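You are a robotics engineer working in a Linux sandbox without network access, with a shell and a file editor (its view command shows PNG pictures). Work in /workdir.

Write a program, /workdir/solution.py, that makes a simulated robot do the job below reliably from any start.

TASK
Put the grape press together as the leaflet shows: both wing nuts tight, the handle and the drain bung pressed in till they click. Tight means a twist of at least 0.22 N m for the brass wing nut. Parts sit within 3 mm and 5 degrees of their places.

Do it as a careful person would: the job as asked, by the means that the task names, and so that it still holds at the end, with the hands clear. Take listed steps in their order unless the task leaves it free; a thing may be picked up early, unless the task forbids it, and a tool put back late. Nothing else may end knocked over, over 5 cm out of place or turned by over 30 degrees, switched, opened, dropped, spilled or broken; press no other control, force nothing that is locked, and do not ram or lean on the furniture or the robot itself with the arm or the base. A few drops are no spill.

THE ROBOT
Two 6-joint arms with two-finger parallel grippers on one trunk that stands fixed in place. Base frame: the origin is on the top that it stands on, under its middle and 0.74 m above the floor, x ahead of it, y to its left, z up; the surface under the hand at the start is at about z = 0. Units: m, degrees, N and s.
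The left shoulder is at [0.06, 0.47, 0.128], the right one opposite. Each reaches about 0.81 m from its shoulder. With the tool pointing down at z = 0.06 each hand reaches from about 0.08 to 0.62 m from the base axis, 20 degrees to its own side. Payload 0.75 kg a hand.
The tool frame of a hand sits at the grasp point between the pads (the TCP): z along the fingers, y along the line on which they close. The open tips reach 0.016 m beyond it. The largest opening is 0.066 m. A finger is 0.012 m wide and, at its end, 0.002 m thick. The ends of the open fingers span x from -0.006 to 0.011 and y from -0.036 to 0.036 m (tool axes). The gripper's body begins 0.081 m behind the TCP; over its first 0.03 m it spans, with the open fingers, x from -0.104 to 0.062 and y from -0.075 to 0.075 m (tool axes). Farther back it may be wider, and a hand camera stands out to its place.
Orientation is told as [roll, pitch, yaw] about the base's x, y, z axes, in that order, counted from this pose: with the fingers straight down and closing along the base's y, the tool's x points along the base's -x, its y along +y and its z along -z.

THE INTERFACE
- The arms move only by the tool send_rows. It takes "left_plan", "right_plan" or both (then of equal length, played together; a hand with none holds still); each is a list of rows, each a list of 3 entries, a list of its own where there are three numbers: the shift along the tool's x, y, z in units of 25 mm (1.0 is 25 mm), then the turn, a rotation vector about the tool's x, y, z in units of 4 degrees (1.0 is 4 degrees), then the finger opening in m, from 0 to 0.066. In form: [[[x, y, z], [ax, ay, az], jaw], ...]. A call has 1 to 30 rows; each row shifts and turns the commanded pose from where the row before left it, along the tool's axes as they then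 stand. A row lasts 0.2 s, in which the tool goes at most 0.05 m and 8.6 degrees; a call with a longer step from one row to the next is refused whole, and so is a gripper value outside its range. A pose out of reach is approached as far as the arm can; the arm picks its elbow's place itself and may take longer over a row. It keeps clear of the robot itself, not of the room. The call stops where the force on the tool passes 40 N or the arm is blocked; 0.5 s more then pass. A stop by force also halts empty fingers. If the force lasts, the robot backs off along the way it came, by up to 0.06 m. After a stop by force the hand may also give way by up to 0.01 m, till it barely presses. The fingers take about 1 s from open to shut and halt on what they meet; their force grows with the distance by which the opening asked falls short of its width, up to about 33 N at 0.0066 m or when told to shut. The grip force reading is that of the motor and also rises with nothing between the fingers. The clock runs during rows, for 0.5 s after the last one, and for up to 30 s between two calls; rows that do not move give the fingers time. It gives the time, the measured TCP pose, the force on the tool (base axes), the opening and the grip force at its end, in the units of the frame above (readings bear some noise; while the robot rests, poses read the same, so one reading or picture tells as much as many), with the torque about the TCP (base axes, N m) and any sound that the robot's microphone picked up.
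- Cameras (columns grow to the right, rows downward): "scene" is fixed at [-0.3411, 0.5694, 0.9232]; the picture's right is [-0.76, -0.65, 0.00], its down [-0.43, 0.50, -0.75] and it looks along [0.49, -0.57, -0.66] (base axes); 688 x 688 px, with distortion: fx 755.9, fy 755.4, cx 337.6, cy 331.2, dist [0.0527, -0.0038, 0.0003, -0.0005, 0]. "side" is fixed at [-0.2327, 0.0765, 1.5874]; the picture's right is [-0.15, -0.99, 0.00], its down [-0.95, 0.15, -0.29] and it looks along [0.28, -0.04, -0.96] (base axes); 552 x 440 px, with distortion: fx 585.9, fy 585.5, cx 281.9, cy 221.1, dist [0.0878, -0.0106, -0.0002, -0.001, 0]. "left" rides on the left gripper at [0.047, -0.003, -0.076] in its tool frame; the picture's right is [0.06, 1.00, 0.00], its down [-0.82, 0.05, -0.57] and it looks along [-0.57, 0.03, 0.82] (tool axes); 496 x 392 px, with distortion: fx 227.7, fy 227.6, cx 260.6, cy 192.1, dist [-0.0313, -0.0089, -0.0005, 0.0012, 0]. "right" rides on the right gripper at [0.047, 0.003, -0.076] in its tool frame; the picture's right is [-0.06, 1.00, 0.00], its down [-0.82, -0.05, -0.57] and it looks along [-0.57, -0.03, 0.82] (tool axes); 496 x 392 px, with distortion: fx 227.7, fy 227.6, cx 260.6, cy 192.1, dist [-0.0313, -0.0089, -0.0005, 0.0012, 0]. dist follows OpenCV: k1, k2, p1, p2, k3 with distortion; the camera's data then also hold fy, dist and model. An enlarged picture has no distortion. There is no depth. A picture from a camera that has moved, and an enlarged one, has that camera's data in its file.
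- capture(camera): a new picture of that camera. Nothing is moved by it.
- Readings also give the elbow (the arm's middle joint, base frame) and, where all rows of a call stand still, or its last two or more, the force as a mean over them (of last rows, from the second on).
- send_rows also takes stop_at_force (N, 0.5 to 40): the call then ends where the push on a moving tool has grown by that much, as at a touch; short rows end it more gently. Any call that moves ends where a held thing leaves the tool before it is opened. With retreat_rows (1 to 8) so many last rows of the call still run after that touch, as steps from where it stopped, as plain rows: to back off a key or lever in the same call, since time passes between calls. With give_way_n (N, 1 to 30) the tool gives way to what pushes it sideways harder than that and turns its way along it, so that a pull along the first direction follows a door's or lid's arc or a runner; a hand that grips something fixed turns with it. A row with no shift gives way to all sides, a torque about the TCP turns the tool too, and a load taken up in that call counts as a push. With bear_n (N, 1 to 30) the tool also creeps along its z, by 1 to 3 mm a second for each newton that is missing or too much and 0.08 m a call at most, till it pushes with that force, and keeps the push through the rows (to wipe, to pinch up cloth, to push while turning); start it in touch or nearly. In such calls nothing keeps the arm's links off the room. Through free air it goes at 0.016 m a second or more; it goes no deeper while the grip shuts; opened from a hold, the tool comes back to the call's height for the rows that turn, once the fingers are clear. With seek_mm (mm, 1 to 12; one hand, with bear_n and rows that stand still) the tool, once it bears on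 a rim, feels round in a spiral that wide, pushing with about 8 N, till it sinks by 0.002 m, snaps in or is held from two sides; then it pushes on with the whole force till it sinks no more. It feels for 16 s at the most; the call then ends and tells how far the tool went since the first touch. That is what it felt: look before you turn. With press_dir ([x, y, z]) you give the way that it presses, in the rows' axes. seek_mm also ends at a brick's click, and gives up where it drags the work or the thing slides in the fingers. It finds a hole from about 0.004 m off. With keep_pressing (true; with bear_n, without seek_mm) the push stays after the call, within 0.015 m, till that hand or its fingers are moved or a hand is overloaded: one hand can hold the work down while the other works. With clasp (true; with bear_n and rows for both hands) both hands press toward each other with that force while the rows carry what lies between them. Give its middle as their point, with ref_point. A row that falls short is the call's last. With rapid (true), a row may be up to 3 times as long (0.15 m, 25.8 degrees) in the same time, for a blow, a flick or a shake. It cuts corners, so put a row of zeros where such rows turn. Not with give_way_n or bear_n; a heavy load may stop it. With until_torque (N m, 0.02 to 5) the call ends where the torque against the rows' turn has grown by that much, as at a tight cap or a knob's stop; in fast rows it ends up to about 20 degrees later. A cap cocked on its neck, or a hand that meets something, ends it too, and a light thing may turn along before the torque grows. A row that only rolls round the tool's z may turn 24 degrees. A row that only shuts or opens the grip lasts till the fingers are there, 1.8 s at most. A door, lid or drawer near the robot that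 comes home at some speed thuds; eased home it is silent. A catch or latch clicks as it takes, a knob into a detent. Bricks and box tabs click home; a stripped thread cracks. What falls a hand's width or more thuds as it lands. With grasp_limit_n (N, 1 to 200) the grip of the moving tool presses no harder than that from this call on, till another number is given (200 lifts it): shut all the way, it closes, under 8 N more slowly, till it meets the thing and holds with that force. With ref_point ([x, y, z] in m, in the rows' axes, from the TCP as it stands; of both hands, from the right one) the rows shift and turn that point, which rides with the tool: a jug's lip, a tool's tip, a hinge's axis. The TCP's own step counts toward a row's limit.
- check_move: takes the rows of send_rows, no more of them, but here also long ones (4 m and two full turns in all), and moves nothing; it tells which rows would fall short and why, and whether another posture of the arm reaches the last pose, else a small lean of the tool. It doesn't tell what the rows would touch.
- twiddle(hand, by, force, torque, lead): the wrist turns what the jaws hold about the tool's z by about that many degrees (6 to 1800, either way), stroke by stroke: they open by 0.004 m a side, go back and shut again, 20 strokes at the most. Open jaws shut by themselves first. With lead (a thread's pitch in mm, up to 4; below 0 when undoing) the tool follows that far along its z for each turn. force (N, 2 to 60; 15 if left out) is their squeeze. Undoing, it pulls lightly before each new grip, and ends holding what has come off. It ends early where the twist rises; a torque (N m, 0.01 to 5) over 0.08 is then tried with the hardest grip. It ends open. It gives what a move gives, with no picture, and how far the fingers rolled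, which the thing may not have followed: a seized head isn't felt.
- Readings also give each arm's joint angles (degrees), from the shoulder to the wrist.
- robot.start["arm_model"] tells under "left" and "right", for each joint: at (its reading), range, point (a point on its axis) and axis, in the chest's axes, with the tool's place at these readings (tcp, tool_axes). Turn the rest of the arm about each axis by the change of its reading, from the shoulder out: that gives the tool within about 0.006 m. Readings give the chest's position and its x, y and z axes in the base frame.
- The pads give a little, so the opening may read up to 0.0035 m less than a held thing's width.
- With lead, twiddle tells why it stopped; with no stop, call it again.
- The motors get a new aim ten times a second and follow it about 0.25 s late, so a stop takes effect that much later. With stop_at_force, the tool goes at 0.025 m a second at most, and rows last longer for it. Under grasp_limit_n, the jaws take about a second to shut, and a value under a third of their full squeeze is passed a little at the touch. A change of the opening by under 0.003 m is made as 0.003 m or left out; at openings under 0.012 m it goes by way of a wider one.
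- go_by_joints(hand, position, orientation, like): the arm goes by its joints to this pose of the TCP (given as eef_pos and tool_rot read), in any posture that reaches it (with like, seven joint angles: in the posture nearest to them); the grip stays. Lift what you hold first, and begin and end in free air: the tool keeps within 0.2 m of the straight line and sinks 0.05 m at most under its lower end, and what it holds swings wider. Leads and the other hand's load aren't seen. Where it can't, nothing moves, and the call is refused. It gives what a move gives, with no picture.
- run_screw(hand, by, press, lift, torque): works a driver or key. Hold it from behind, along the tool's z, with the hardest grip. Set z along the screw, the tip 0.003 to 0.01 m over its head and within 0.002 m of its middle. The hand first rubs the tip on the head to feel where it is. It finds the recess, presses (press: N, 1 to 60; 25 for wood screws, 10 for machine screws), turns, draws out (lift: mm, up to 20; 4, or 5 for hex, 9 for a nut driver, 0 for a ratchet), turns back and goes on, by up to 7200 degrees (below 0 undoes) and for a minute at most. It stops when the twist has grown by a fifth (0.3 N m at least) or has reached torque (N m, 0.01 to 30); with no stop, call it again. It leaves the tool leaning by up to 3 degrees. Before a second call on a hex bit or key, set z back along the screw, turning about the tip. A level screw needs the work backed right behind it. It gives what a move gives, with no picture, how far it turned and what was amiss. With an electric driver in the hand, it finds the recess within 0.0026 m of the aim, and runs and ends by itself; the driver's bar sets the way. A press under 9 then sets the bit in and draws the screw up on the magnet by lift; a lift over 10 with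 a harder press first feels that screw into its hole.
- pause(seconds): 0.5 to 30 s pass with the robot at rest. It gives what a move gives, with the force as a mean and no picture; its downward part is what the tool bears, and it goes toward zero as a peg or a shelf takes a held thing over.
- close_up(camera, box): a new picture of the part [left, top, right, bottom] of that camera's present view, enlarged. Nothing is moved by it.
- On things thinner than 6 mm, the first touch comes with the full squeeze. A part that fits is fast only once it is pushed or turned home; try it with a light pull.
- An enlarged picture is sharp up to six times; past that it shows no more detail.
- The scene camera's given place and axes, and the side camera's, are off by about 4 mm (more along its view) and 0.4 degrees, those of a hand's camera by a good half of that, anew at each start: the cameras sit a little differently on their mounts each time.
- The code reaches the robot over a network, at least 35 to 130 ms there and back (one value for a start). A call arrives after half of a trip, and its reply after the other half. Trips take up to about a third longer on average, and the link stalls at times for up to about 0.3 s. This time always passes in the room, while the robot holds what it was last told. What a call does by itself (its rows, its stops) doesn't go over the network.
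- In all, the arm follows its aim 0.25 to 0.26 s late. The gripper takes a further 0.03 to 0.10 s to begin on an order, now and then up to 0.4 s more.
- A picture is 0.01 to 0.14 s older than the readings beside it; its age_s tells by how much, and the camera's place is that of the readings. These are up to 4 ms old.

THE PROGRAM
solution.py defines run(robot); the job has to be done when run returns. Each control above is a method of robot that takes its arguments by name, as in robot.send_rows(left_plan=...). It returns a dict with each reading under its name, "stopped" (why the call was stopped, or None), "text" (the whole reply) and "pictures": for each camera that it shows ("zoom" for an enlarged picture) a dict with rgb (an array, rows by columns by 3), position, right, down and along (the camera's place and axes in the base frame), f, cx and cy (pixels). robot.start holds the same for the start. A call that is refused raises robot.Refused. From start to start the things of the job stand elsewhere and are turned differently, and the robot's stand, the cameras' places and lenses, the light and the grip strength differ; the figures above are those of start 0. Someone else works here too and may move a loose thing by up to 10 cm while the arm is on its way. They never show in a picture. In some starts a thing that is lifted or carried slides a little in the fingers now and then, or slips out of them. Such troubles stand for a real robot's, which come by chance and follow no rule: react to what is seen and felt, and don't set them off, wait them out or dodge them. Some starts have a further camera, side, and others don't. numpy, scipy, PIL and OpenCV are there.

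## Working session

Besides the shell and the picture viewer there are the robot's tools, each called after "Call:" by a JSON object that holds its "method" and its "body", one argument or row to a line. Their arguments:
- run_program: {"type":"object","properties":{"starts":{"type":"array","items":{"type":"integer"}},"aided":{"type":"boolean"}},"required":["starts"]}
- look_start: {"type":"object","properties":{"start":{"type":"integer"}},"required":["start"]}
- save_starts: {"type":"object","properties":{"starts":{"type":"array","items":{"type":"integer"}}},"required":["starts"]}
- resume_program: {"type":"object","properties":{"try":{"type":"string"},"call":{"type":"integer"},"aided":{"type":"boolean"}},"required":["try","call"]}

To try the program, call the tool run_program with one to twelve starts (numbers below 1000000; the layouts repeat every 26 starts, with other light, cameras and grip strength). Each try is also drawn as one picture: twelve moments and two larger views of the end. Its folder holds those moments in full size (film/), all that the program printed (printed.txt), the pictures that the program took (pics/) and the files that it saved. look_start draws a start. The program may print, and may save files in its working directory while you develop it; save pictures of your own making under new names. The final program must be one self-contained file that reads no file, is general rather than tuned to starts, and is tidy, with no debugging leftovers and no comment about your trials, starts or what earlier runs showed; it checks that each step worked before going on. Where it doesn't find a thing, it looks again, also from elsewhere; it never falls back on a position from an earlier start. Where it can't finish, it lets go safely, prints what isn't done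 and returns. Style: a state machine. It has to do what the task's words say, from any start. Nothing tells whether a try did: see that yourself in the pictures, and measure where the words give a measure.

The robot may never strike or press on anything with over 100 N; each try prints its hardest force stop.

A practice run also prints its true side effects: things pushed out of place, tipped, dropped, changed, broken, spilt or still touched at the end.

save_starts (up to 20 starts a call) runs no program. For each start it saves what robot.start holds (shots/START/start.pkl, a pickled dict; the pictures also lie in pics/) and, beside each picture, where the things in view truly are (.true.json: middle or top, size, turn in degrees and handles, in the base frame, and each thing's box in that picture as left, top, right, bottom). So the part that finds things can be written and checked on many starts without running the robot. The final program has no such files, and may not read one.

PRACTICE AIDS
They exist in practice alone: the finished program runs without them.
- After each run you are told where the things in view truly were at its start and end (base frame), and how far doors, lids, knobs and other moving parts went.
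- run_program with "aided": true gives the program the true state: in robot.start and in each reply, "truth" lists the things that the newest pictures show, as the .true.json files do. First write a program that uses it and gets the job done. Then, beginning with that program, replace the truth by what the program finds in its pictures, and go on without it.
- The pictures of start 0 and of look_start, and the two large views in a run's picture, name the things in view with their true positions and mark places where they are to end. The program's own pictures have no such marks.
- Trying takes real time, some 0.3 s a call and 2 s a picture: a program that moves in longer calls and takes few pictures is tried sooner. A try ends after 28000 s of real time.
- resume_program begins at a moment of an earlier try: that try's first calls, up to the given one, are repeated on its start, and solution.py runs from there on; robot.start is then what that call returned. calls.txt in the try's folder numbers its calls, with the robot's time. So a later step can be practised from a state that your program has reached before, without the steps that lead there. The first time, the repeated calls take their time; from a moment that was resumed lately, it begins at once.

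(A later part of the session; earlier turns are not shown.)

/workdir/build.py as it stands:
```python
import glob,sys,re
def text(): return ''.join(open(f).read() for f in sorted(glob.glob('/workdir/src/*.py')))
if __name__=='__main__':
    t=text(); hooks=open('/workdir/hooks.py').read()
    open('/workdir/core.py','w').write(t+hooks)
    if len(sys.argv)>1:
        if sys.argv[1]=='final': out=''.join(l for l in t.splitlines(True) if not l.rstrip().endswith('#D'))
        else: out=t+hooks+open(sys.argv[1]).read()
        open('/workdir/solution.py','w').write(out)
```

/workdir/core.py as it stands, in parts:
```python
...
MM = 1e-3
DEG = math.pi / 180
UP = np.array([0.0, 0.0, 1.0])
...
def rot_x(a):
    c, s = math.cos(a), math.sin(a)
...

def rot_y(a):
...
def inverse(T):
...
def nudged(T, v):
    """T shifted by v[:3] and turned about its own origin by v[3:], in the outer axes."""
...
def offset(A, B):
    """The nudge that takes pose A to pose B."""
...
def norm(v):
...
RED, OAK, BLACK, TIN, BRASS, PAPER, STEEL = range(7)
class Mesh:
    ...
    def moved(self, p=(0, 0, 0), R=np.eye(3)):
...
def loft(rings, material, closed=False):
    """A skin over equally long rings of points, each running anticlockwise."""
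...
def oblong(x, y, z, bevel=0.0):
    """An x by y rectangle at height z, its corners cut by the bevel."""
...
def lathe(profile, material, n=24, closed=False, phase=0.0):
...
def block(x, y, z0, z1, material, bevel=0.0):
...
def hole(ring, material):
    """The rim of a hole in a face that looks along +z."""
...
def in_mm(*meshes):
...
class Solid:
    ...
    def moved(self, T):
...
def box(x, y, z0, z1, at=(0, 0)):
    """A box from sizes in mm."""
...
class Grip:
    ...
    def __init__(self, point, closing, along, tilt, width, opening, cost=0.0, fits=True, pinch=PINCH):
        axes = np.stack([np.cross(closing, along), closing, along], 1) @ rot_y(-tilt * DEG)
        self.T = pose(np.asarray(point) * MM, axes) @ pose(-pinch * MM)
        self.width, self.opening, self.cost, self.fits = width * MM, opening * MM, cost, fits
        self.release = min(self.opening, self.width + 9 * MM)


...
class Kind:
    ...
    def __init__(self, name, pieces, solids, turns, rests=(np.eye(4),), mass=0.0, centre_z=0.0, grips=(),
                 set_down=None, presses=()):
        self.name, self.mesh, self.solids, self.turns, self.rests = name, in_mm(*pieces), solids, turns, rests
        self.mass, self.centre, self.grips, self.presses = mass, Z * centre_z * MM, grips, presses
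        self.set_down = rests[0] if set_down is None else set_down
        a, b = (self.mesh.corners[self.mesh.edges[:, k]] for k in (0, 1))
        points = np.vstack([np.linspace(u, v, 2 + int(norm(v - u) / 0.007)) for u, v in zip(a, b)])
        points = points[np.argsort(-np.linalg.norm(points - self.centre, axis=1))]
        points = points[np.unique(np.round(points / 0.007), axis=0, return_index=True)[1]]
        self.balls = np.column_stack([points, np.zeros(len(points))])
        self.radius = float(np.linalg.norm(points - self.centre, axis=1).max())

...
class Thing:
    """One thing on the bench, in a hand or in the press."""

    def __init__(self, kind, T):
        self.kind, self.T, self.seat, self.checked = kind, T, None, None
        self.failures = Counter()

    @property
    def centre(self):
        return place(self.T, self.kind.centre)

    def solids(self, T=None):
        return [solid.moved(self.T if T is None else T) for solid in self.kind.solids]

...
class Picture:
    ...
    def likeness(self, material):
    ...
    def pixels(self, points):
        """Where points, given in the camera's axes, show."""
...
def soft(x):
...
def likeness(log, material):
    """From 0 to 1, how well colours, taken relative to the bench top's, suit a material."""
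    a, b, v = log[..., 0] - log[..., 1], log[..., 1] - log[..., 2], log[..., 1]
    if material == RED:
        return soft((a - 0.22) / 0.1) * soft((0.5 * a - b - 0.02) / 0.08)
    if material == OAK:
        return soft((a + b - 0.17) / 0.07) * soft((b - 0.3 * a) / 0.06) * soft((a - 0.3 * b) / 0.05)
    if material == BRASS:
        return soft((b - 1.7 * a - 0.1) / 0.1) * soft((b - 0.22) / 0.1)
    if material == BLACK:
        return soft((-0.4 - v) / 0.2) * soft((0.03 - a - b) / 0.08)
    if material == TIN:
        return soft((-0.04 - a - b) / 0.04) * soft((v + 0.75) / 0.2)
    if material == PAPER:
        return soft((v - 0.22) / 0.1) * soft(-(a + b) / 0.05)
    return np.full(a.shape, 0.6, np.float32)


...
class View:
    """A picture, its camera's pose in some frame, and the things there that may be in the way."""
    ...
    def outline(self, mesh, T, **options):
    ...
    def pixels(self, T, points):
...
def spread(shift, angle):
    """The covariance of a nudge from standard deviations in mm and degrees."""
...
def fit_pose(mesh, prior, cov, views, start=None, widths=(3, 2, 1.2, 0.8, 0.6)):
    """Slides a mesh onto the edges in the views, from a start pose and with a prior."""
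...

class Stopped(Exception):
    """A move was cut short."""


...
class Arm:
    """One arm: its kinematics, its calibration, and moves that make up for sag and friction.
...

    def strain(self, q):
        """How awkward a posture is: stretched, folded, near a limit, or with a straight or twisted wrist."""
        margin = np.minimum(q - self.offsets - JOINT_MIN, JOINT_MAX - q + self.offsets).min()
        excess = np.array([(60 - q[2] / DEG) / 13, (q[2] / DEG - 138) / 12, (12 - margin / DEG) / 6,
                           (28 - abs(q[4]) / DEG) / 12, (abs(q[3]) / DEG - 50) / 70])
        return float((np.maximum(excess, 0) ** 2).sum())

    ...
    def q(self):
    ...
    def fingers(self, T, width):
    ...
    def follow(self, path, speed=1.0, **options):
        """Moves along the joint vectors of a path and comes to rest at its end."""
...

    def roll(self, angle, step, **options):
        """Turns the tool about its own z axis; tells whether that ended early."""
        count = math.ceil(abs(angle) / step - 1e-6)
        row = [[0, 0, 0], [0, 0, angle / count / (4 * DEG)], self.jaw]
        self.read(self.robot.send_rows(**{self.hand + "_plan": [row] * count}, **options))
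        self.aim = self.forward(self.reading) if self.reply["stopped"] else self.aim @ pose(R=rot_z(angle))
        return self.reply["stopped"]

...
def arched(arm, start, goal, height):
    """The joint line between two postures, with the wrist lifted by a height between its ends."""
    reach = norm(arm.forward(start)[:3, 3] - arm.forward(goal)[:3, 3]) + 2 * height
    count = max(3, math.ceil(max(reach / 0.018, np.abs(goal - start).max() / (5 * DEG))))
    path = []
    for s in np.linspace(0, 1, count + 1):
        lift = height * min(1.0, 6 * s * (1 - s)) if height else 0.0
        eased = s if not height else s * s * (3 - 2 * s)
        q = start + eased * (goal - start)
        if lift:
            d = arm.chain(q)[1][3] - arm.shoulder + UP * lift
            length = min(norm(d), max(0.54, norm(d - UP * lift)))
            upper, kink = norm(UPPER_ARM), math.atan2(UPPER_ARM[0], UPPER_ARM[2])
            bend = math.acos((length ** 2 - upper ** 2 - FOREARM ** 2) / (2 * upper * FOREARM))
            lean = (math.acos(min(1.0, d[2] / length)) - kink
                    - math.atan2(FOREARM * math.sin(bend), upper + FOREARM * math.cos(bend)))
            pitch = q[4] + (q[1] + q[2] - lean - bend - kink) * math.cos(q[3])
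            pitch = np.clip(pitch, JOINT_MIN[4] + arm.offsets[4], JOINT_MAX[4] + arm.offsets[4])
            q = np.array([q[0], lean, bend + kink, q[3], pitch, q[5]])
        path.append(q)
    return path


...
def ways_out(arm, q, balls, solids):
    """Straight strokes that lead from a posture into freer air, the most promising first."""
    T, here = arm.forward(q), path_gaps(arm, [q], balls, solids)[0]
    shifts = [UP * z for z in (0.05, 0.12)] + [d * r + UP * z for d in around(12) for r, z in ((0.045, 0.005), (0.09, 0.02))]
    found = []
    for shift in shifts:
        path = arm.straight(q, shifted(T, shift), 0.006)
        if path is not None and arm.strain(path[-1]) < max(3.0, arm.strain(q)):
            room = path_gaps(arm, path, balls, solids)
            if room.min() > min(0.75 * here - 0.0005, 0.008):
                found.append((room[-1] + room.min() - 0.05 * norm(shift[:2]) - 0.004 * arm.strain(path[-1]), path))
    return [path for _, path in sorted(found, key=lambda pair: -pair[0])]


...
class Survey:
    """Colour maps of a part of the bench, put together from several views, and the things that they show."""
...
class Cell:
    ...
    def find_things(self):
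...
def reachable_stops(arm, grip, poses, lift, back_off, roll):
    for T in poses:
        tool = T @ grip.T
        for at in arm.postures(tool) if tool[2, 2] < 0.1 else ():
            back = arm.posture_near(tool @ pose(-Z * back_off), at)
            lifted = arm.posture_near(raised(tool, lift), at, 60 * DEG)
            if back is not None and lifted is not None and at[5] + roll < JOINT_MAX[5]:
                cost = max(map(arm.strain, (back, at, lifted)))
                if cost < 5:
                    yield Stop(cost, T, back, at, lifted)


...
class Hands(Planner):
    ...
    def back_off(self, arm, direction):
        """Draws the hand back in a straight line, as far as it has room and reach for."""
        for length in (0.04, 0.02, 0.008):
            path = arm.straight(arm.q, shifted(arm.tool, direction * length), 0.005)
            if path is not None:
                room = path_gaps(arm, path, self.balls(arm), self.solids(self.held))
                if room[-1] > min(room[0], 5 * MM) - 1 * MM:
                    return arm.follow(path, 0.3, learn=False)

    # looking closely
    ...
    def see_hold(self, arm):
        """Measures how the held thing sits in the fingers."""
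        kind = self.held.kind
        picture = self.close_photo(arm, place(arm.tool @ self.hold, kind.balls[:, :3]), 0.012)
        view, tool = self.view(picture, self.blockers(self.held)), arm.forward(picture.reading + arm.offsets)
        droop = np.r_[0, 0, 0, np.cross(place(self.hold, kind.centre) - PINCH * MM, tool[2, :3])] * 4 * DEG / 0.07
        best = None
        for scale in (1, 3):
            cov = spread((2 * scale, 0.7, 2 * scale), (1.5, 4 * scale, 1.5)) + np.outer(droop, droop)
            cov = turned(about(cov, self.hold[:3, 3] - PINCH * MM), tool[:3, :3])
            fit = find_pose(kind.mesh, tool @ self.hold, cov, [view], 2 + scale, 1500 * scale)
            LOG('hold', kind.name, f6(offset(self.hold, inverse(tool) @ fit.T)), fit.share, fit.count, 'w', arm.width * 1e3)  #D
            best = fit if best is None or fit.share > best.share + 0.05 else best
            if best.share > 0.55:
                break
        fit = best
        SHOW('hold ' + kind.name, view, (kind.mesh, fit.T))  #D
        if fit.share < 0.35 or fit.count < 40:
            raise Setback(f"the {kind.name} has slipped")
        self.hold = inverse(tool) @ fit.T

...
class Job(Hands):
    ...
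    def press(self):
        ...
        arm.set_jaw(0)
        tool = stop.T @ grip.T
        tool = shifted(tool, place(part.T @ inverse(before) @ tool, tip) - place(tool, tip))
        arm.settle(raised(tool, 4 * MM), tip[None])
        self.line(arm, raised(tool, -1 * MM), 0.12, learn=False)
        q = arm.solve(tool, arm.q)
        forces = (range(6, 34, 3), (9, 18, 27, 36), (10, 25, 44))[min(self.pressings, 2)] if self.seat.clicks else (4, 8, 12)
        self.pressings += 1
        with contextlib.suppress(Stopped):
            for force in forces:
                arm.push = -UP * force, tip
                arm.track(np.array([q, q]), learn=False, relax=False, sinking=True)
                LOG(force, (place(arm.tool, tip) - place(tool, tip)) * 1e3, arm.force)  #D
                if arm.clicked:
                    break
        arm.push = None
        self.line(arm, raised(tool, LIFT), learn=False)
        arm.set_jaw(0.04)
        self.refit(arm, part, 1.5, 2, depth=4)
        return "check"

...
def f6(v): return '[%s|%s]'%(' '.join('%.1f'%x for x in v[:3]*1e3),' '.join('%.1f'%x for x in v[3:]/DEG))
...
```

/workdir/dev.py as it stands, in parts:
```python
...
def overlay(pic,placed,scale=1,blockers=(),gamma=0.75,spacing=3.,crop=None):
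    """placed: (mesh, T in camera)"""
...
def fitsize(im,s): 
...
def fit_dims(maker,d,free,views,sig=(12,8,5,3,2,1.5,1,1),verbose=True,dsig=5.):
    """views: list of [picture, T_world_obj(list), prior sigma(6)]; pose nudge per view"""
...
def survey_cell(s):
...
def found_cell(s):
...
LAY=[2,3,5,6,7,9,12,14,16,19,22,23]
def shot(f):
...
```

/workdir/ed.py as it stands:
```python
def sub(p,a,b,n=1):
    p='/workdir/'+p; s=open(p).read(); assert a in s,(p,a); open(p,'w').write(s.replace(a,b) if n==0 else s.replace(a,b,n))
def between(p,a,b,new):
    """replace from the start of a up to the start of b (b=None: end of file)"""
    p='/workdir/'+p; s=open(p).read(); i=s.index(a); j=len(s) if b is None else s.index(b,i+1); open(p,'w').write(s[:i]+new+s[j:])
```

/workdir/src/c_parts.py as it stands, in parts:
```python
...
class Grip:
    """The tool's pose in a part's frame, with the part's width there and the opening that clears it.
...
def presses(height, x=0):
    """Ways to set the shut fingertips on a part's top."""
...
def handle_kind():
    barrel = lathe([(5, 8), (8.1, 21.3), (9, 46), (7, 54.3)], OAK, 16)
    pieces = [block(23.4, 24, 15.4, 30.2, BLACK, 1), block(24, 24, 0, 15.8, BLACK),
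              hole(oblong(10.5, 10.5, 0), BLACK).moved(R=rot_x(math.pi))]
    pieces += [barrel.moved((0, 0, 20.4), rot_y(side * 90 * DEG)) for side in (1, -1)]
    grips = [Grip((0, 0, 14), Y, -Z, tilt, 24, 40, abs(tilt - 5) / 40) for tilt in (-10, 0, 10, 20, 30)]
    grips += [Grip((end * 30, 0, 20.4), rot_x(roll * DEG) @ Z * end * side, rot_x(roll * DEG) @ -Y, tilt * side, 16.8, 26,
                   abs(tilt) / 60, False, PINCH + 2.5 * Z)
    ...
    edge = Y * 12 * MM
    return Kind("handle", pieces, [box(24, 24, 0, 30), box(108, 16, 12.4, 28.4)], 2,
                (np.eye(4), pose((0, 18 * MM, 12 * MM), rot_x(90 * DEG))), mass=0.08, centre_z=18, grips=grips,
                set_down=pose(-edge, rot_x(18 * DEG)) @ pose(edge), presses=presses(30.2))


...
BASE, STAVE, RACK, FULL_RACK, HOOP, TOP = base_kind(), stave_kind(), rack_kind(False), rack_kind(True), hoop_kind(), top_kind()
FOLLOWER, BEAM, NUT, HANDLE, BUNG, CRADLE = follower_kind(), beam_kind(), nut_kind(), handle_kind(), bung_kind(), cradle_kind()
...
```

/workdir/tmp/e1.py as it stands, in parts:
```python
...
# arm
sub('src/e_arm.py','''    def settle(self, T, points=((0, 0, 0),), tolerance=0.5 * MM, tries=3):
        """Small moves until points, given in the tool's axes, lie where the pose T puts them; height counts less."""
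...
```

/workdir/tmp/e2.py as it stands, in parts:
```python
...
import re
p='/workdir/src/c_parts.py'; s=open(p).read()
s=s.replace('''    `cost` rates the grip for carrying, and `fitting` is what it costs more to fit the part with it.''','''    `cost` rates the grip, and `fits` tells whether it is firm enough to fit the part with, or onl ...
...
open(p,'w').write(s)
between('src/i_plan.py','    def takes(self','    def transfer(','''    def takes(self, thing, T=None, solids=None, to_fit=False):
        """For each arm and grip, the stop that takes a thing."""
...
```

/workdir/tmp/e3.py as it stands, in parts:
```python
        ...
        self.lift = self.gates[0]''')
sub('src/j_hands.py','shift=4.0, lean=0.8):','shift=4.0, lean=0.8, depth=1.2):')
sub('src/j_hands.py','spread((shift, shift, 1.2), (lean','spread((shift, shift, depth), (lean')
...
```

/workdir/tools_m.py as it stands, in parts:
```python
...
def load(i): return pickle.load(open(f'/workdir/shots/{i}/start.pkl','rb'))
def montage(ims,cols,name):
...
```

View /workdir/tmp/a.png

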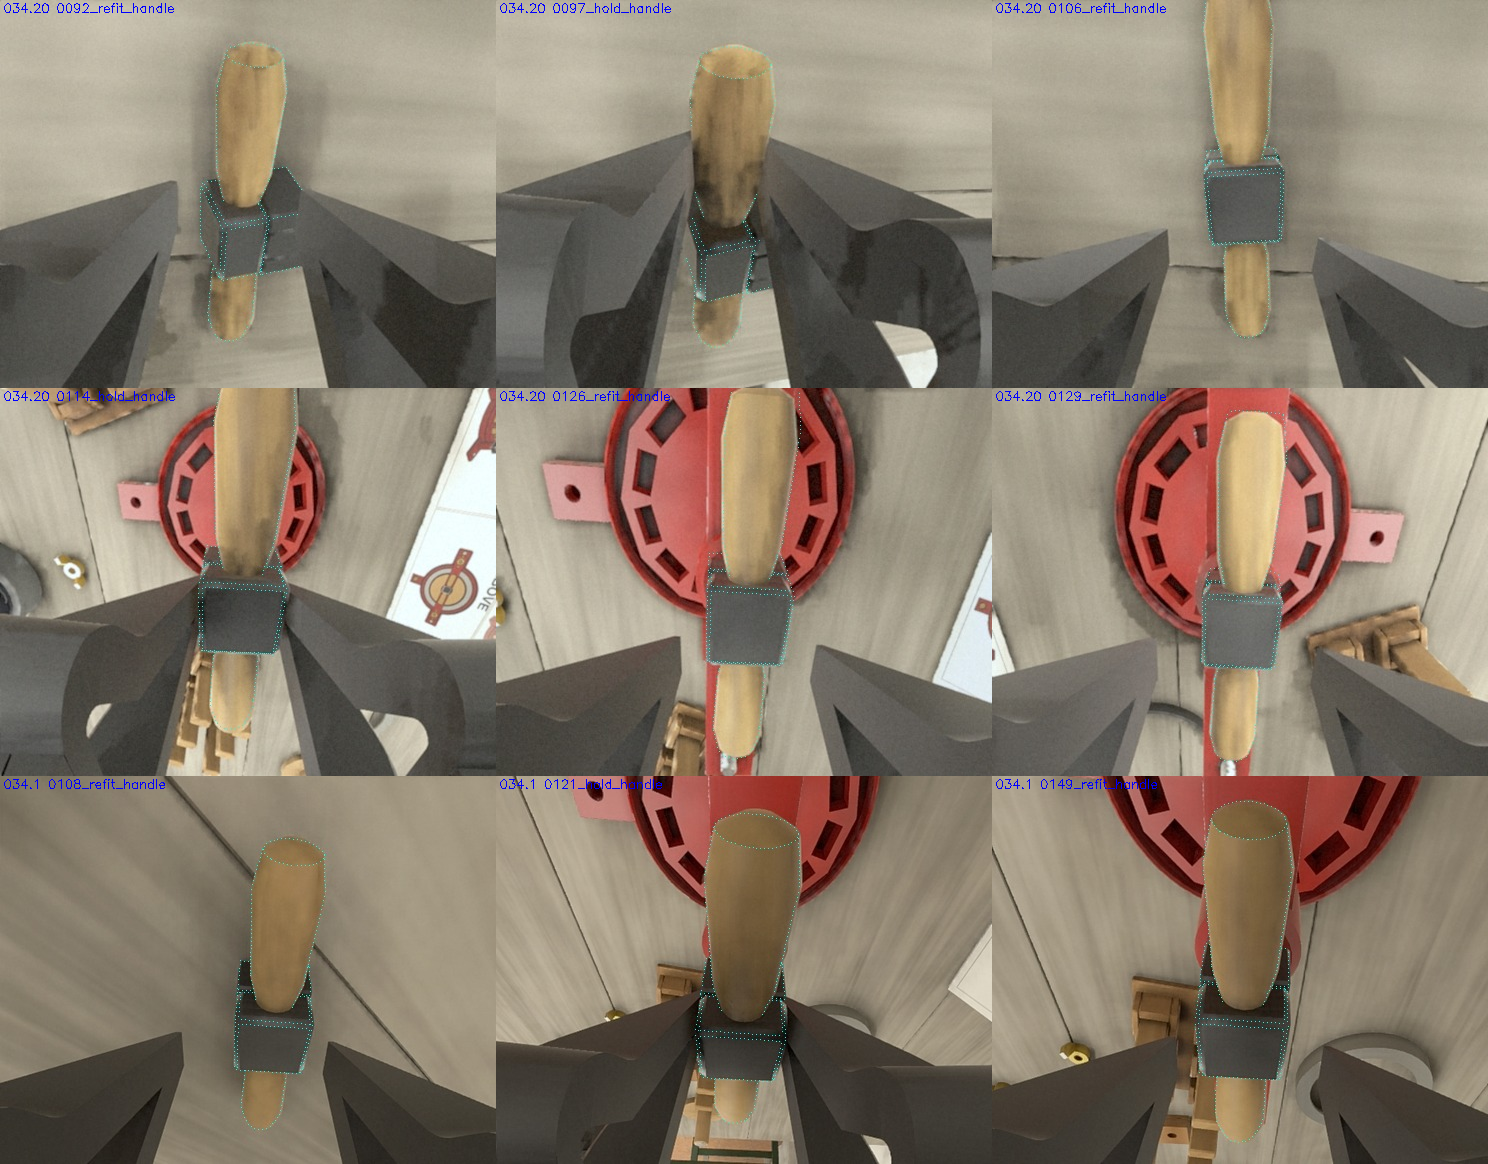

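```bash
cd /workdir && sed -n 80,120p dev.py; cat > tmp/h7.py <<'EOF'
from dev import *
import glob
fs=[f for s in ('034_start1','034_start20','030_start2','030_start7','030_start14','031_start2') for f in sorted(glob.glob(f'runs/{s}/v/*refit_handle.npz'))]
print(len(fs))
def mk(d):
    barrel=lathe([(d['r0'],8),(d['r1'],d['z1']),(d['r2'],d['z2']),(d['r3'],d['z3'])],OAK,16)
    top=loft([oblong(d['ax'],d['ay'],d['h0']),oblong(d['ax'],d['ay'],d['h1'])],BLACK)
    return in_mm(top,block(d['bx'],d['bx'],0,d['h0'],BLACK),*[barrel.moved((0,0,20.4+0*d['zb']),rot_y(s*90*DEG)).moved((0,0,d['zb']-20.4)) for s in (1,-1)])
d=dict(r0=5,r1=8.1,z1=21.3,r2=9,z2=46,r3=7,z3=54.3,ax=23.4,ay=23.4,h0=15.6,h1=30,bx=24,zb=20.4)
views=[]
for f in fs:
    p,Ts=shot(f); views.append([p,Ts[0],[3e-3]*3+[3*DEG]*3])
d2,Ts=fit_dims(mk,d,[k for k in d if k not in('bx',)],views,sig=(4,3,2,1.5,1,1,.8),dsig=2.)
for f,v,T in zip(fs,views,Ts): print(f[5:32],f6(offset(v[1],T)))
ims=[overlay(v[0],[(mk(d2),inverse(v[0].camera)@T)],2,crop=20) for v,T in list(zip(views,Ts))[:12:2]]
montage([fitsize(i,620) for i in ims],6,'tmp/a.png')
EOF
./py tmp/h7.py
```

```text
def shots(pat):
    import glob; return [shot(f) for f in sorted(glob.glob('/workdir/runs/'+pat+'.npz'))]
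13
r0=5.3(0.1), r1=8.3(0.0), z1=20.0(0.4), r2=9.3(0.0), z2=44.2(0.2), r3=7.3(0.0), z3=53.0(0.2), ax=24.2(0.1), ay=24.0(0.1), h0=14.6(0.1), h1=28.7(0.1), zb=20.3(0.1)  inl 0.67
034_start1/v/0091_refit_han [0.1 -0.0 3.0|3.6 -8.1 -0.9]
034_start1/v/0108_refit_han [-0.0 0.0 0.0|1.0 -1.4 0.0]
034_start1/v/0149_refit_han [0.2 1.0 0.8|-0.9 0.1 -0.0]
034_start1/v/0152_refit_han [0.0 1.2 -0.5|0.0 0.6 0.2]
034_start1/v/0162_refit_han [0.8 1.0 -0.4|0.1 -1.7 0.2]
034_start1/v/0163_refit_han [0.9 0.9 -0.3|0.1 -1.9 0.2]
034_start20/v/0092_refit_ha [0.1 0.9 -0.3|3.3 -1.8 -0.3]
034_start20/v/0106_refit_ha [0.2 0.5 -0.0|0.9 -1.7 0.2]
034_start20/v/0126_refit_ha [0.1 -1.2 -1.0|-0.7 -0.5 0.4]
034_start20/v/0129_refit_ha [1.4 0.2 0.4|0.9 -2.7 -0.0]
034_start20/v/0141_refit_ha [1.8 0.3 0.6|1.4 -3.8 -0.2]
034_start20/v/0142_refit_ha [1.9 -0.7 2.0|0.8 -3.9 -0.1]
030_start7/v/0108_refit_han [1.6 -0.2 -1.3|-1.3 -1.5 -0.0]
```

```bash
cd /workdir && cat > tmp/h7.py <<'EOF'
from dev import *
import glob
fs=[f for s in ('034_start1','034_start20','030_start2','030_start7','030_start14','031_start2') for f in sorted(glob.glob(f'runs/{s}/v/*refit_handle.npz'))]
def mk(d):
    barrel=lathe([(d['r0'],8),(d['r1'],d['z1']),(d['r2'],d['z2']),(d['r3'],d['z3'])],OAK,16)
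    top=loft([oblong(d['ax'],d['ay'],0),oblong(d['ax'],d['ay'],d['h1'])],BLACK)
    return in_mm(top,*[barrel.moved((0,0,d['zb']),rot_y(s*90*DEG)) for s in (1,-1)])
d=dict(r0=5.3,r1=8.3,z1=20.3,r2=9.2,z2=45,r3=7,z3=54,ax=24,ay=24,h1=29,zb=20.4)
views=[]
for f in fs:
    p,Ts=shot(f); T=Ts[0]; k=np.argmax(np.abs(T[2,:3])); up=T[:3,k]*np.sign(T[2,k])
    T=nudged(T,np.r_[0,0,0,np.cross(up,UP)]); views.append([p,T,[3e-3]*2+[1.5e-3]+[.6*DEG]*2+[3*DEG]])
d2,Ts=fit_dims(mk,d,[k for k in d if k not in('ay',)],views,sig=(5,4,3,2,1.5,1,1,.8),dsig=2.)
for f,v,T in zip(fs,views,Ts): print(f[5:32],f6(offset(v[1],T)),T[:3,3]*1e3)
ims=[overlay(v[0],[(mk(d2),inverse(v[0].camera)@T)],2,crop=20) for v,T in [list(zip(views,Ts))[k] for k in (0,1,3,6,7,9)]]
montage([fitsize(i,660) for i in ims],6,'tmp/a.png')
EOF
./py tmp/h7.py
```

```text
r0=5.3(0.1), r1=8.3(0.0), z1=20.0(0.3), r2=9.3(0.0), z2=44.5(0.2), r3=7.2(0.0), z3=53.3(0.1), ax=24.3(0.1), h1=28.3(0.1), zb=20.0(0.1)  inl 0.67
034_start1/v/0091_refit_han [0.4 -0.1 -1.1|-0.6 -1.2 -0.8] [369.23 523.85   9.79]
034_start1/v/0108_refit_han [0.0 -0.0 0.3|0.5 -0.5 0.0] [366.77 515.76  -0.97]
034_start1/v/0149_refit_han [0.2 0.8 1.1|0.2 -0.2 0.0] [300.59  -0.12 191.8 ]
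034_start1/v/0152_refit_han [-0.0 1.3 -0.3|-0.1 -0.1 0.2] [301.47   4.04 191.33]
034_start1/v/0162_refit_han [0.9 1.1 -0.1|-0.2 -0.0 0.2] [301.5    3.83 190.46]
034_start1/v/0163_refit_han [0.9 1.1 -0.1|-0.2 -0.0 0.2] [301.53   3.85 190.53]
034_start20/v/0092_refit_ha [0.3 0.3 -0.5|0.4 -0.3 -0.4] [528.67 498.9    7.88]
034_start20/v/0106_refit_ha [0.2 0.7 -0.0|-0.0 -0.3 0.2] [515.75 481.65  -3.61]
034_start20/v/0126_refit_ha [0.1 -1.1 -0.8|0.2 0.0 0.4] [296.18  99.76 192.36]
034_start20/v/0129_refit_ha [1.6 0.2 0.5|-0.2 0.1 -0.1] [294.93 101.32 192.39]
034_start20/v/0141_refit_ha [2.0 0.5 0.4|-0.4 0.0 -0.2] [294.74 101.43 191.17]
034_start20/v/0142_refit_ha [2.2 -0.5 1.8|-0.3 0.1 -0.2] [294.69 101.51 191.06]
030_start7/v/0108_refit_han [0.8 0.3 -0.7|-0.2 -0.5 -0.1] [455.67 386.41  12.43]
```

View /workdir/tmp/a.png

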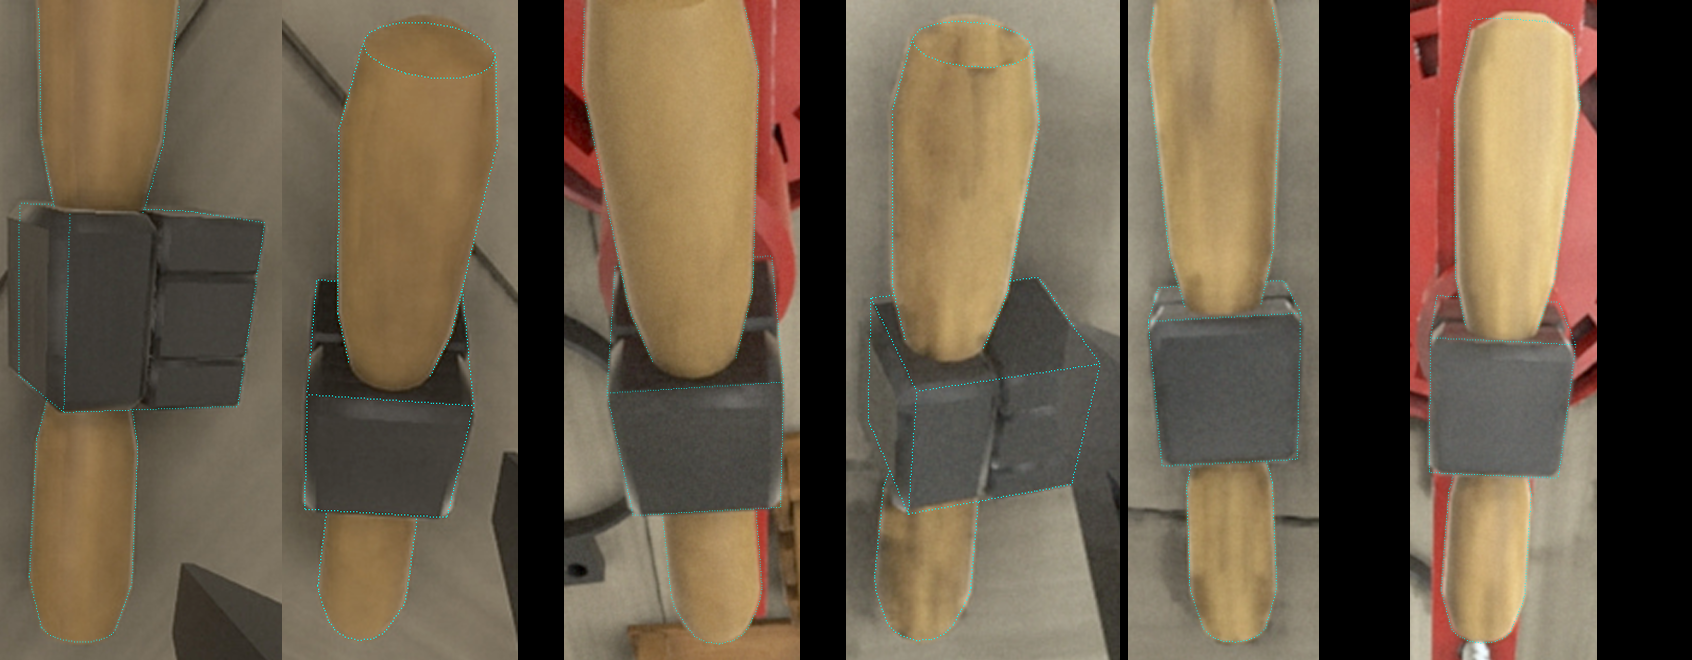

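```bash
cd /workdir && cat > tmp/h7.py <<'EOF'
from dev import *
import glob
fs=[f for s in ('034_start1','034_start20','030_start2','030_start7','030_start14','031_start2') for f in sorted(glob.glob(f'runs/{s}/v/*refit_handle.npz'))]
def mk(d):
    barrel=lathe([(d['r0'],8),(d['r1'],d['z1']),(d['r2'],d['z2']),(d['r3'],d['z3']),(d['r4'],d['z4'])],OAK,16)
    top=loft([oblong(d['ax'],d['ax'],0),oblong(d['ax'],d['ax'],d['h1']),oblong(d['tx'],d['tx'],d['h2'])],BLACK)
    return in_mm(top,*[barrel.moved((0,0,d['zb']),rot_y(s*90*DEG)) for s in (1,-1)])
d=dict(r0=5.3,r1=8.3,z1=20.3,r2=9.2,z2=45,r3=7,z3=53.3,r4=3.5,z4=55,ax=23.8,h1=28,zb=20.,tx=21,h2=29.8)
views=[]
for f in fs:
    p,Ts=shot(f); T=Ts[0]; k=np.argmax(np.abs(T[2,:3])); up=T[:3,k]*np.sign(T[2,k])
    T=nudged(T,np.r_[0,0,0,np.cross(up,UP)]); T[2,3]=0.012 if k==1 else 0 if T[2,3]<.1 else 0.1925; views.append([p,T,[3e-3]*2+[1e-3]+[.6*DEG]*2+[3*DEG]])
d2,Ts=fit_dims(mk,d,[k for k in d if k not in('ax',)],views,sig=(8,5,4,3,2,1.5,1,1,.8),dsig=1.5)
for f,v,T in zip(fs,views,Ts): print(f[5:32],f6(offset(v[1],T)),T[:3,3]*1e3, '%.2f'%fit_pose(mk(d2),T,spread(1,1),[View(v[0],v[0].camera,Arm.fingers(None,v[0].tool,v[0].width))]).share)
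EOF
./py tmp/h7.py
```

```text
r0=5.3(0.1), r1=8.2(0.0), z1=19.9(0.3), r2=9.2(0.0), z2=44.1(0.2), r3=7.2(0.0), z3=52.3(0.1), r4=3.1(0.3), z4=54.3(0.1), h1=27.8(0.1), zb=19.7(0.1), tx=20.2(0.1), h2=30.0(0.1)  inl 0.64
034_start1/v/0091_refit_han [-0.6 -0.6 -0.3|-0.7 -1.1 -0.8] [368.22 523.41  11.71] 0.63
034_start1/v/0108_refit_han [-0.8 -1.0 0.7|0.5 -0.6 0.0] [365.88 514.74   0.65] 0.57
034_start1/v/0149_refit_han [0.2 2.0 0.6|-0.1 -0.1 0.0] [300.57   1.11 193.11] 0.61
034_start1/v/0152_refit_han [-0.1 0.5 -0.1|-0.3 0.1 0.3] [301.34   3.19 192.37] 0.55
034_start1/v/0162_refit_han [0.8 0.3 -0.8|-0.2 0.2 0.2] [301.41   2.97 191.7 ] 0.56
034_start1/v/0163_refit_han [0.8 0.3 -0.7|-0.1 0.2 0.2] [301.44   3.04 191.76] 0.57
034_start20/v/0092_refit_ha [-1.0 -1.0 -2.4|0.2 -0.5 -0.6] [527.39 497.59   9.63] 0.46
034_start20/v/0106_refit_ha [-0.3 0.6 -1.4|-0.2 -0.4 0.3] [515.25 481.55  -1.36] 0.45
034_start20/v/0126_refit_ha [0.0 -1.1 1.0|-0.3 0.2 0.4] [296.08  99.79 193.55] 0.40
034_start20/v/0129_refit_ha [1.7 0.2 1.3|-0.1 0.1 -0.1] [294.99 101.32 193.77] 0.40
034_start20/v/0141_refit_ha [2.0 0.4 0.1|-0.1 0.1 -0.2] [294.77 101.37 192.6 ] 0.41
034_start20/v/0142_refit_ha [2.2 -0.6 0.1|-0.0 0.3 -0.2] [294.7  101.38 192.58] 0.41
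030_start7/v/0108_refit_han [-0.5 0.7 1.1|-0.2 -0.8 -0.1] [454.35 386.87  13.13] 0.54
```

```bash
cd /workdir && cat > tmp/e4.py <<'EOF'
from ed import *
between('src/c_parts.py','    barrel = lathe([(5, 8)','    grips = [Grip((0, 0, 14), Y','''    barrel = lathe([(5.3, 8), (8.2, 20), (9.2, 44.1), (7.2, 52.3), (3.1, 54.3)], OAK, 16)
    pieces = [loft([oblong(23.8, 23.8, 0), oblong(23.8, 23.8, 27.8), oblong(20.2, 20.2, 30)], BLACK),
              hole(oblong(10.5, 10.5, 0), BLACK).moved(R=rot_x(math.pi))]
    pieces += [barrel.moved((0, 0, 19.8), rot_y(side * 90 * DEG)) for side in (1, -1)]
''')
sub('src/c_parts.py','(end * 30, 0, 20.4)','(end * 30, 0, 19.8)')
sub('src/c_parts.py','box(108, 16, 12.4, 28.4)','box(108, 17, 11, 29)')
sub('src/c_parts.py','presses(30.2)','presses(30)')
EOF
./py tmp/e4.py; python3 build.py; cat > tmp/h8.py <<'EOF'
from dev import *
import glob
for pat,kind in (('034_start*/v/*refit_handle',HANDLE),('030_start*/v/*refit_handle',HANDLE),('02[03]_start*/v/*refit_eared_hoop',HOOP)):
  for f in sorted(glob.glob('runs/'+pat+'.npz'))[::2]:
    p,Ts=shot(f); v=View(p,p.camera,Arm.fingers(None,p.tool,p.width)); fit=fit_pose(kind.mesh,Ts[0],spread(2,2),[v]); o=v.outline(kind.mesh,fit.T); uv=v.pixels(fit.T,o.points)
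    col=cv2.remap(p.log,np.float32(uv-3*o.normal)[None],None,cv2.INTER_LINEAR)[0]; s=f[5:26]+' %.2f'%fit.share
    for m in np.unique(o.material):
        c=col[o.material==m]; abv=np.c_[c[:,0]-c[:,1],c[:,1]-c[:,2],c[:,1]]
        s+=' | m%d like %.2f abv %s v75 %.2f'%(m,likeness(c,m).mean(),np.median(abv,0),np.percentile(abv[:,2],75))
    print(s,p.white)
EOF
./py tmp/h8.py
```

```text
034_start1/v/0091_ref 0.64 | m1 like 0.94 abv [ 0.16  0.25 -0.41] v75 -0.36 | m2 like 0.89 abv [-0.02 -0.07 -0.86] v75 -0.81 [4.93 4.83 4.64]
034_start1/v/0149_ref 0.51 | m1 like 0.95 abv [ 0.16  0.26 -0.3 ] v75 -0.10 | m2 like 0.77 abv [-0.03 -0.09 -0.98] v75 -0.81 [4.93 4.83 4.64]
034_start1/v/0162_ref 0.56 | m1 like 0.94 abv [ 0.17  0.23 -0.01] v75 0.11 | m2 like 0.68 abv [-0.02 -0.09 -0.69] v75 -0.55 [4.76 4.69 4.5 ]
034_start20/v/0092_re 0.45 | m1 like 0.85 abv [0.14 0.24 0.07] v75 0.22 | m2 like 0.56 abv [-0.03 -0.04 -0.46] v75 -0.40 [4.8  4.74 4.59]
034_start20/v/0126_re 0.40 | m1 like 0.83 abv [0.13 0.19 0.22] v75 0.40 | m2 like 0.47 abv [-0.02 -0.09 -0.46] v75 -0.36 [4.8  4.74 4.59]
034_start20/v/0141_re 0.41 | m1 like 0.84 abv [0.14 0.19 0.29] v75 0.44 | m2 like 0.39 abv [-0.03 -0.1  -0.39] v75 -0.33 [4.8  4.74 4.59]
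030_start7/v/0108_ref 0.53 | m1 like 0.92 abv [ 0.16  0.26 -0.24] v75 -0.17 | m2 like 0.76 abv [-0.03 -0.06 -0.84] v75 -0.59 [4.86 4.77 4.6 ]
020_start4/v/0069_ref 0.52 | m2 like 0.71 abv [-0.03 -0.08 -0.57] v75 -0.50 [4.83 4.77 4.62]
020_start4/v/0088_ref 0.35 | m2 like 0.41 abv [-0.02 -0.05 -0.52] v75 -0.28 [4.83 4.77 4.62]
023_start2/v/0321_ref 0.62 | m2 like 0.84 abv [-0.03 -0.09 -0.71] v75 -0.64 [5.03 4.94 4.77]
```

```bash
cd /workdir && cat > tmp/e5.py <<'EOF'
from ed import *
sub('src/d_vision.py','soft((-0.4 - v) / 0.2) * soft((0.03 - a - b) / 0.08)','soft((-0.26 - v) / 0.18) * soft((0.005 - a - b) / 0.065)')
sub('src/e_arm.py','''    def strain(self, q):
        """How awkward a posture is: stretched, folded, near a limit, or with a straight or twisted wrist."""''','''    def strain(self, q, mass=0.0):
        """How awkward a posture is: stretched, folded, near a limit, or with a straight or twisted wrist."""''')
sub('src/e_arm.py','excess = np.array([(60 - q[2] / DEG) / 13,','excess = np.array([(least_bend(mass) - q[2]) / DEG / (13 - 12 * mass),')
sub('src/e_arm.py','''class Stopped(Exception):''','''def least_bend(mass):
    """The elbow angle below which the joints' friction reads as a force that comes near to stopping the arm."""
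    return (60 + 70 * mass) * DEG


class Stopped(Exception):''')
sub('src/e_arm.py','''    def roll(self, angle''','''    def draw_in(self):
        """Bends a stretched arm, one joint at a time so that their friction does not add up."""
        bend = least_bend(self.mass) - self.q[2]
        for change in ((0, -0.6, 0, 0, 0.6, 0), (0, 0, 1, 0, -1, 0)) if bend > 0 else ():
            self.follow([self.q, self.q + np.multiply(change, (1, 1, 1, 1, math.cos(self.q[3]), 1)) * bend], 0.4, learn=False)

    def roll(self, angle''')
sub('src/e_arm.py','''    @property
    def mount(self):''','''    @property
    def mass(self):
        return self.load[0] if self.load else 0.0

    @property
    def mount(self):''')
sub('src/f_space.py','length = min(norm(d), max(0.54, norm(d - UP * lift)))','length = min(norm(d), max(0.54 - 0.13 * arm.mass, norm(d - UP * lift)))')
sub('src/f_space.py','arm.strain(path[-1]) < max(3.0, arm.strain(q)):','arm.strain(path[-1], arm.mass) < max(3.0, arm.strain(q, arm.mass)):')
sub('src/f_space.py','0.004 * arm.strain(path[-1])','0.004 * arm.strain(path[-1], arm.mass)')
sub('src/i_plan.py','cost = max(map(arm.strain, (back, at, lifted)))','cost = max(arm.strain(back), arm.strain(at, grip.mass), arm.strain(lifted, grip.mass))')
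sub('src/c_parts.py','''        self.release = min(self.opening, self.width + 9 * MM)''','''        self.release, self.mass = min(self.opening, self.width + 9 * MM), 0.0''')
sub('src/c_parts.py','''        self.set_down = rests[0]''','''        for grip in grips:
            grip.mass = mass
        self.set_down = rests[0]''')
sub('src/j_hands.py','''                    return arm.follow(path, 0.3, learn=False)
''','''                    with contextlib.suppress(Stopped):
                        arm.follow(path, 0.3, learn=False)
                    break
        arm.draw_in()
''')
sub('src/j_hands.py','''        for scale in (1, 3):''','''        for scale in (1, 3):''')
sub('src/j_hands.py','if best.share > 0.55:','if best.share > 0.5:')
EOF
./py tmp/e5.py; python3 build.py; cat > tmp/f1.py <<'EOF'
from dev import *
import core,time
for s in [int(a) for a in sys.argv[1:]] or LAY:
    c=survey_cell(s); old=found_cell(s); sc=[]; f0=Survey.find
    def f(self,kind,tries=5):
        r=f0(self,kind,tries); sc.append('%s %.2f'%(kind.name[:4],r[0])); return r
    Survey.find=f; c.find_things(); Survey.find=f0
    d=[min(norm(t.centre-o.centre) for o in old.things if o.kind is t.kind) for t in c.things]
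    print(s,len(c.things),'%.1f'%(max(d)*1e3),' '.join(sc),flush=True)
EOF
(./py tmp/f1.py 2 3 5 6 7 9 &  ./py tmp/f1.py 12 14 16 19 22 23; wait); (./py tmp/p3.py 2 3 5 6 7 9 & ./py tmp/p3.py 12 14 16 19 22 23; wait) | cut -c1-420
```

```text
2 26 8.6 leaf 0.55 rack 0.70 rack 0.68 beam 0.73 foll 0.73 eare 0.59 top  0.63 crad 0.66 hand 0.65 bloc 0.88 wing 0.57 wing 0.48 bung 0.74
12 26 6.7 leaf 0.50 rack 0.68 rack 0.67 beam 0.72 foll 0.65 eare 0.45 top  0.73 crad 0.62 hand 0.67 bloc 0.84 wing 0.56 wing 0.32 bung 0.67
3 26 5.1 leaf 0.55 rack 0.69 rack 0.66 beam 0.60 foll 0.73 eare 0.60 top  0.54 crad 0.52 hand 0.63 bloc 0.86 wing 0.45 wing 0.39 bung 0.71
14 26 5.1 leaf 0.57 rack 0.67 rack 0.65 beam 0.72 foll 0.69 eare 0.50 top  0.63 crad 0.67 hand 0.52 bloc 0.78 wing 0.45 wing 0.44 bung 0.56
5 26 12.3 leaf 0.51 rack 0.69 rack 0.64 beam 0.74 foll 0.71 eare 0.57 top  0.68 crad 0.47 hand 0.62 bloc 0.83 wing 0.61 wing 0.43 bung 0.65
16 26 5.1 leaf 0.47 rack 0.67 rack 0.66 beam 0.72 foll 0.70 eare 0.52 top  0.67 crad 0.73 hand 0.70 bloc 0.77 wing 0.64 wing 0.52 bung 0.70
6 26 12.5 leaf 0.47 rack 0.65 rack 0.62 beam 0.66 foll 0.73 eare 0.53 top  0.66 crad 0.42 hand 0.47 bloc 0.79 wing 0.58 wing 0.46 bung 0.68
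19 26 5.1 leaf 0.54 rack 0.71 rack 0.69 beam 0.70 foll 0.64 eare 0.61 top  0.71 crad 0.72 hand 0.66 bloc 0.86 wing 0.67 wing 0.37 bung 0.69
22 26 5.2 leaf 0.68 rack 0.67 rack 0.65 beam 0.72 foll 0.67 eare 0.45 top  0.66 crad 0.66 hand 0.68 bloc 0.75 wing 0.61 wing 0.45 bung 0.67
7 26 5.2 leaf 0.58 rack 0.69 rack 0.68 beam 0.76 foll 0.63 eare 0.59 top  0.71 crad 0.64 hand 0.64 bloc 0.89 wing 0.69 wing 0.62 bung 0.65
23 26 4.6 leaf 0.50 rack 0.68 rack 0.66 beam 0.79 foll 0.70 eare 0.59 top  0.62 crad 0.71 hand 0.70 bloc 0.78 wing 0.50 wing 0.39 bung 0.70
9 26 5.2 leaf 0.55 rack 0.67 rack 0.63 beam 0.78 foll 0.67 eare 0.39 top  0.65 crad 0.72 hand 0.67 bloc 0.70 wing 0.67 wing 0.48 bung 0.73
12 26s [relay beam l4 0.6 (0.10,-0.06) 2s] | stav l5 5.2 | stav l4 3.7 | eare l2 6.3 | top  r3 1.6 | foll r2 0.2 | beam r10 0.8 | [relay wing nut r5 19.9 (0.34,-0.33) 5s] | left r2 5.8 | righ r0 0.1 | [relay handle l9 0.7 (0.13,-0.00) 5s] | hand r1 0.6 | bung r3 0.5
2 26s [relay wing nut r6 0.7 (0.10,-0.12) 3s] | eare l2 5.9 | top  r4 1.7 | foll r2 0.2 | [relay beam l2 0.1 (0.34,0.12) 2s] | beam r11 5.7 | left r2 5.8 | righ r0 0.2 | [relay handle l18 0.9 (0.10,0.06) 7s] | hand r4 1.7 | bung r3 0.5
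14 21s [relay beam l4 0.6 (0.49,0.33) 2s] | eare l3 2.5 | top  r4 1.8 | foll r3 1.2 | beam l11 5.9 | [relay wing nut r6 1.2 (0.10,-0.06) 1s] | left l0 0.4 | righ r0 0.2 | [relay handle l18 0.5 (0.28,0.30) 3s] | hand l3 1.4 | bung r5 0.9
3 29s [relay beam r2 0.2 (0.37,-0.51) 1s] | stav l4 3.6 | eare l2 6.0 | top  r3 1.6 | foll r2 0.2 | beam r9 0.8 | left r2 6.1 | righ r0 0.1 | [relay handle l17 0.3 (0.25,0.06) 13s] | hand r3 1.6 | bung r3 0.5
16 24s stav r5 3.7 | eare l3 2.4 | top  l2 2.8 | [relay follower r2 0.2 (0.13,-0.03) 1s] | foll l2 0.2 | beam l10 0.8 | [relay wing nut r0 0.8 (0.13,0.00) 1s] | left l0 0.1 | [relay wing nut r0 0.1 (0.16,-0.06) 4s] | righ l2 7.3 | [relay handle l14 0.9 (0.43,0.54) 2s] | hand l1 0.7 | bung r5 1.8
19 26s eare l0 2.5 | top  r2 3.3 | [relay follower r4 0.8 (0.10,0.15) 1s] | foll l2 0.1 | beam l9 0.8 | [relay wing nut r3 1.3 (0.13,0.00) 1s] | left l0 0.1 | [relay wing nut r4 1.6 (0.10,0.12) 4s] | righ l2 6.0 | [relay handle l9 0.1 (0.46,0.54) 2s] | hand l1 0.7 | [relay bung r6 1.1 (0.12,0.01) 5s] | bung r5 0.8
5 45s eare l2 5.9 | top  r3 1.6 | foll r2 0.2 | [relay beam l2 0.1 (0.10,0.18) 2s] | beam r11 3.8 | left r1 5.7 | righ r0 0.2 | [relay handle l9 1.0 (0.46,0.03) 18s] | hand r4 3.4 | [relay bung r8 7.3 (0.34,-0.46) 12s] | bung r3 0.5
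6 23s [relay stave l2 0.1 (0.22,0.00) 2s] | [relay stave r11 1.1 (0.10,-0.06) 2s] | eare r4 3.7 | top  r0 1.6 | foll r2 0.3 | [relay beam l4 0.7 (0.40,0.00) 1s] | beam r10 1.0 | [relay wing nut r4 1.9 (0.37,-0.33) 1s] | left r0 0.2 | righ r0 0.2 | [relay handle l17 0.4 (0.28,0.03) 3s] | hand r2 0.8 | bung r3 1.1
22 28s [relay beam l2 0.1 (0.49,0.54) 1s] | stav r4 5.9 | eare l0 2.5 | top  r2 3.5 | [relay follower r2 0.2 (0.13,-0.03) 1s] | foll l2 0.2 | beam l9 0.8 | [relay wing nut r0 0.9 (0.13,0.00) 1s] | left l0 0.1 | [relay wing nut r0 0.1 (0.13,-0.06) 3s] | righ l2 6.2 | [relay handle l5 0.1 (0.46,0.42) 2s] | hand l1 0.7 | [relay bung r6 0.4 (0.12,0.01) 5s] | bung r5 0.8
7 21s eare l2 3.8 | top  r3 1.6 | foll r2 0.2 | [relay beam r4 0.7 (0.46,-0.09) 2s] | beam r10 2.4 | [relay wing nut r3 0.8 (0.13,0.03) 1s] | left l0 1.3 | righ r0 0.2 | [relay handle l9 0.5 (0.13,0.03) 5s] | hand r2 0.7 | bung r3 0.9
23 21s [relay stave r1 0.2 (0.13,0.00) 1s] | eare l3 2.5 | top  r2 3.7 | [relay follower r4 0.9 (0.10,0.15) 1s] | foll l2 0.1 | beam l9 0.7 | [relay wing nut r0 0.3 (0.13,0.00) 1s] | left l0 0.1 | [relay wing nut r4 1.4 (0.10,0.06) 4s] | righ l2 5.2 | [relay handle l13 0.6 (0.43,0.54) 2s] | hand l1 0.8 | bung r5 0.8
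9 31s [relay beam l2 0.0 (0.49,0.51) 1s] | stav r4 5.3 | eare l0 2.5 | top  r2 3.5 | [relay follower r2 0.2 (0.10,-0.12) 1s] | foll l3 1.7 | beam l9 0.7 | [relay wing nut r6 7.5 (0.13,-0.06) 4s] | left l0 0.1 | [relay wing nut r0 1.0 (0.13,-0.06) 4s] | righ l2 5.9 | [relay handle l17 0.5 (0.43,0.54) 2s] | hand l1 0.8 | [relay bung r6 0.5 (0.12,0.01) 6s] | bung r5 0.8
```

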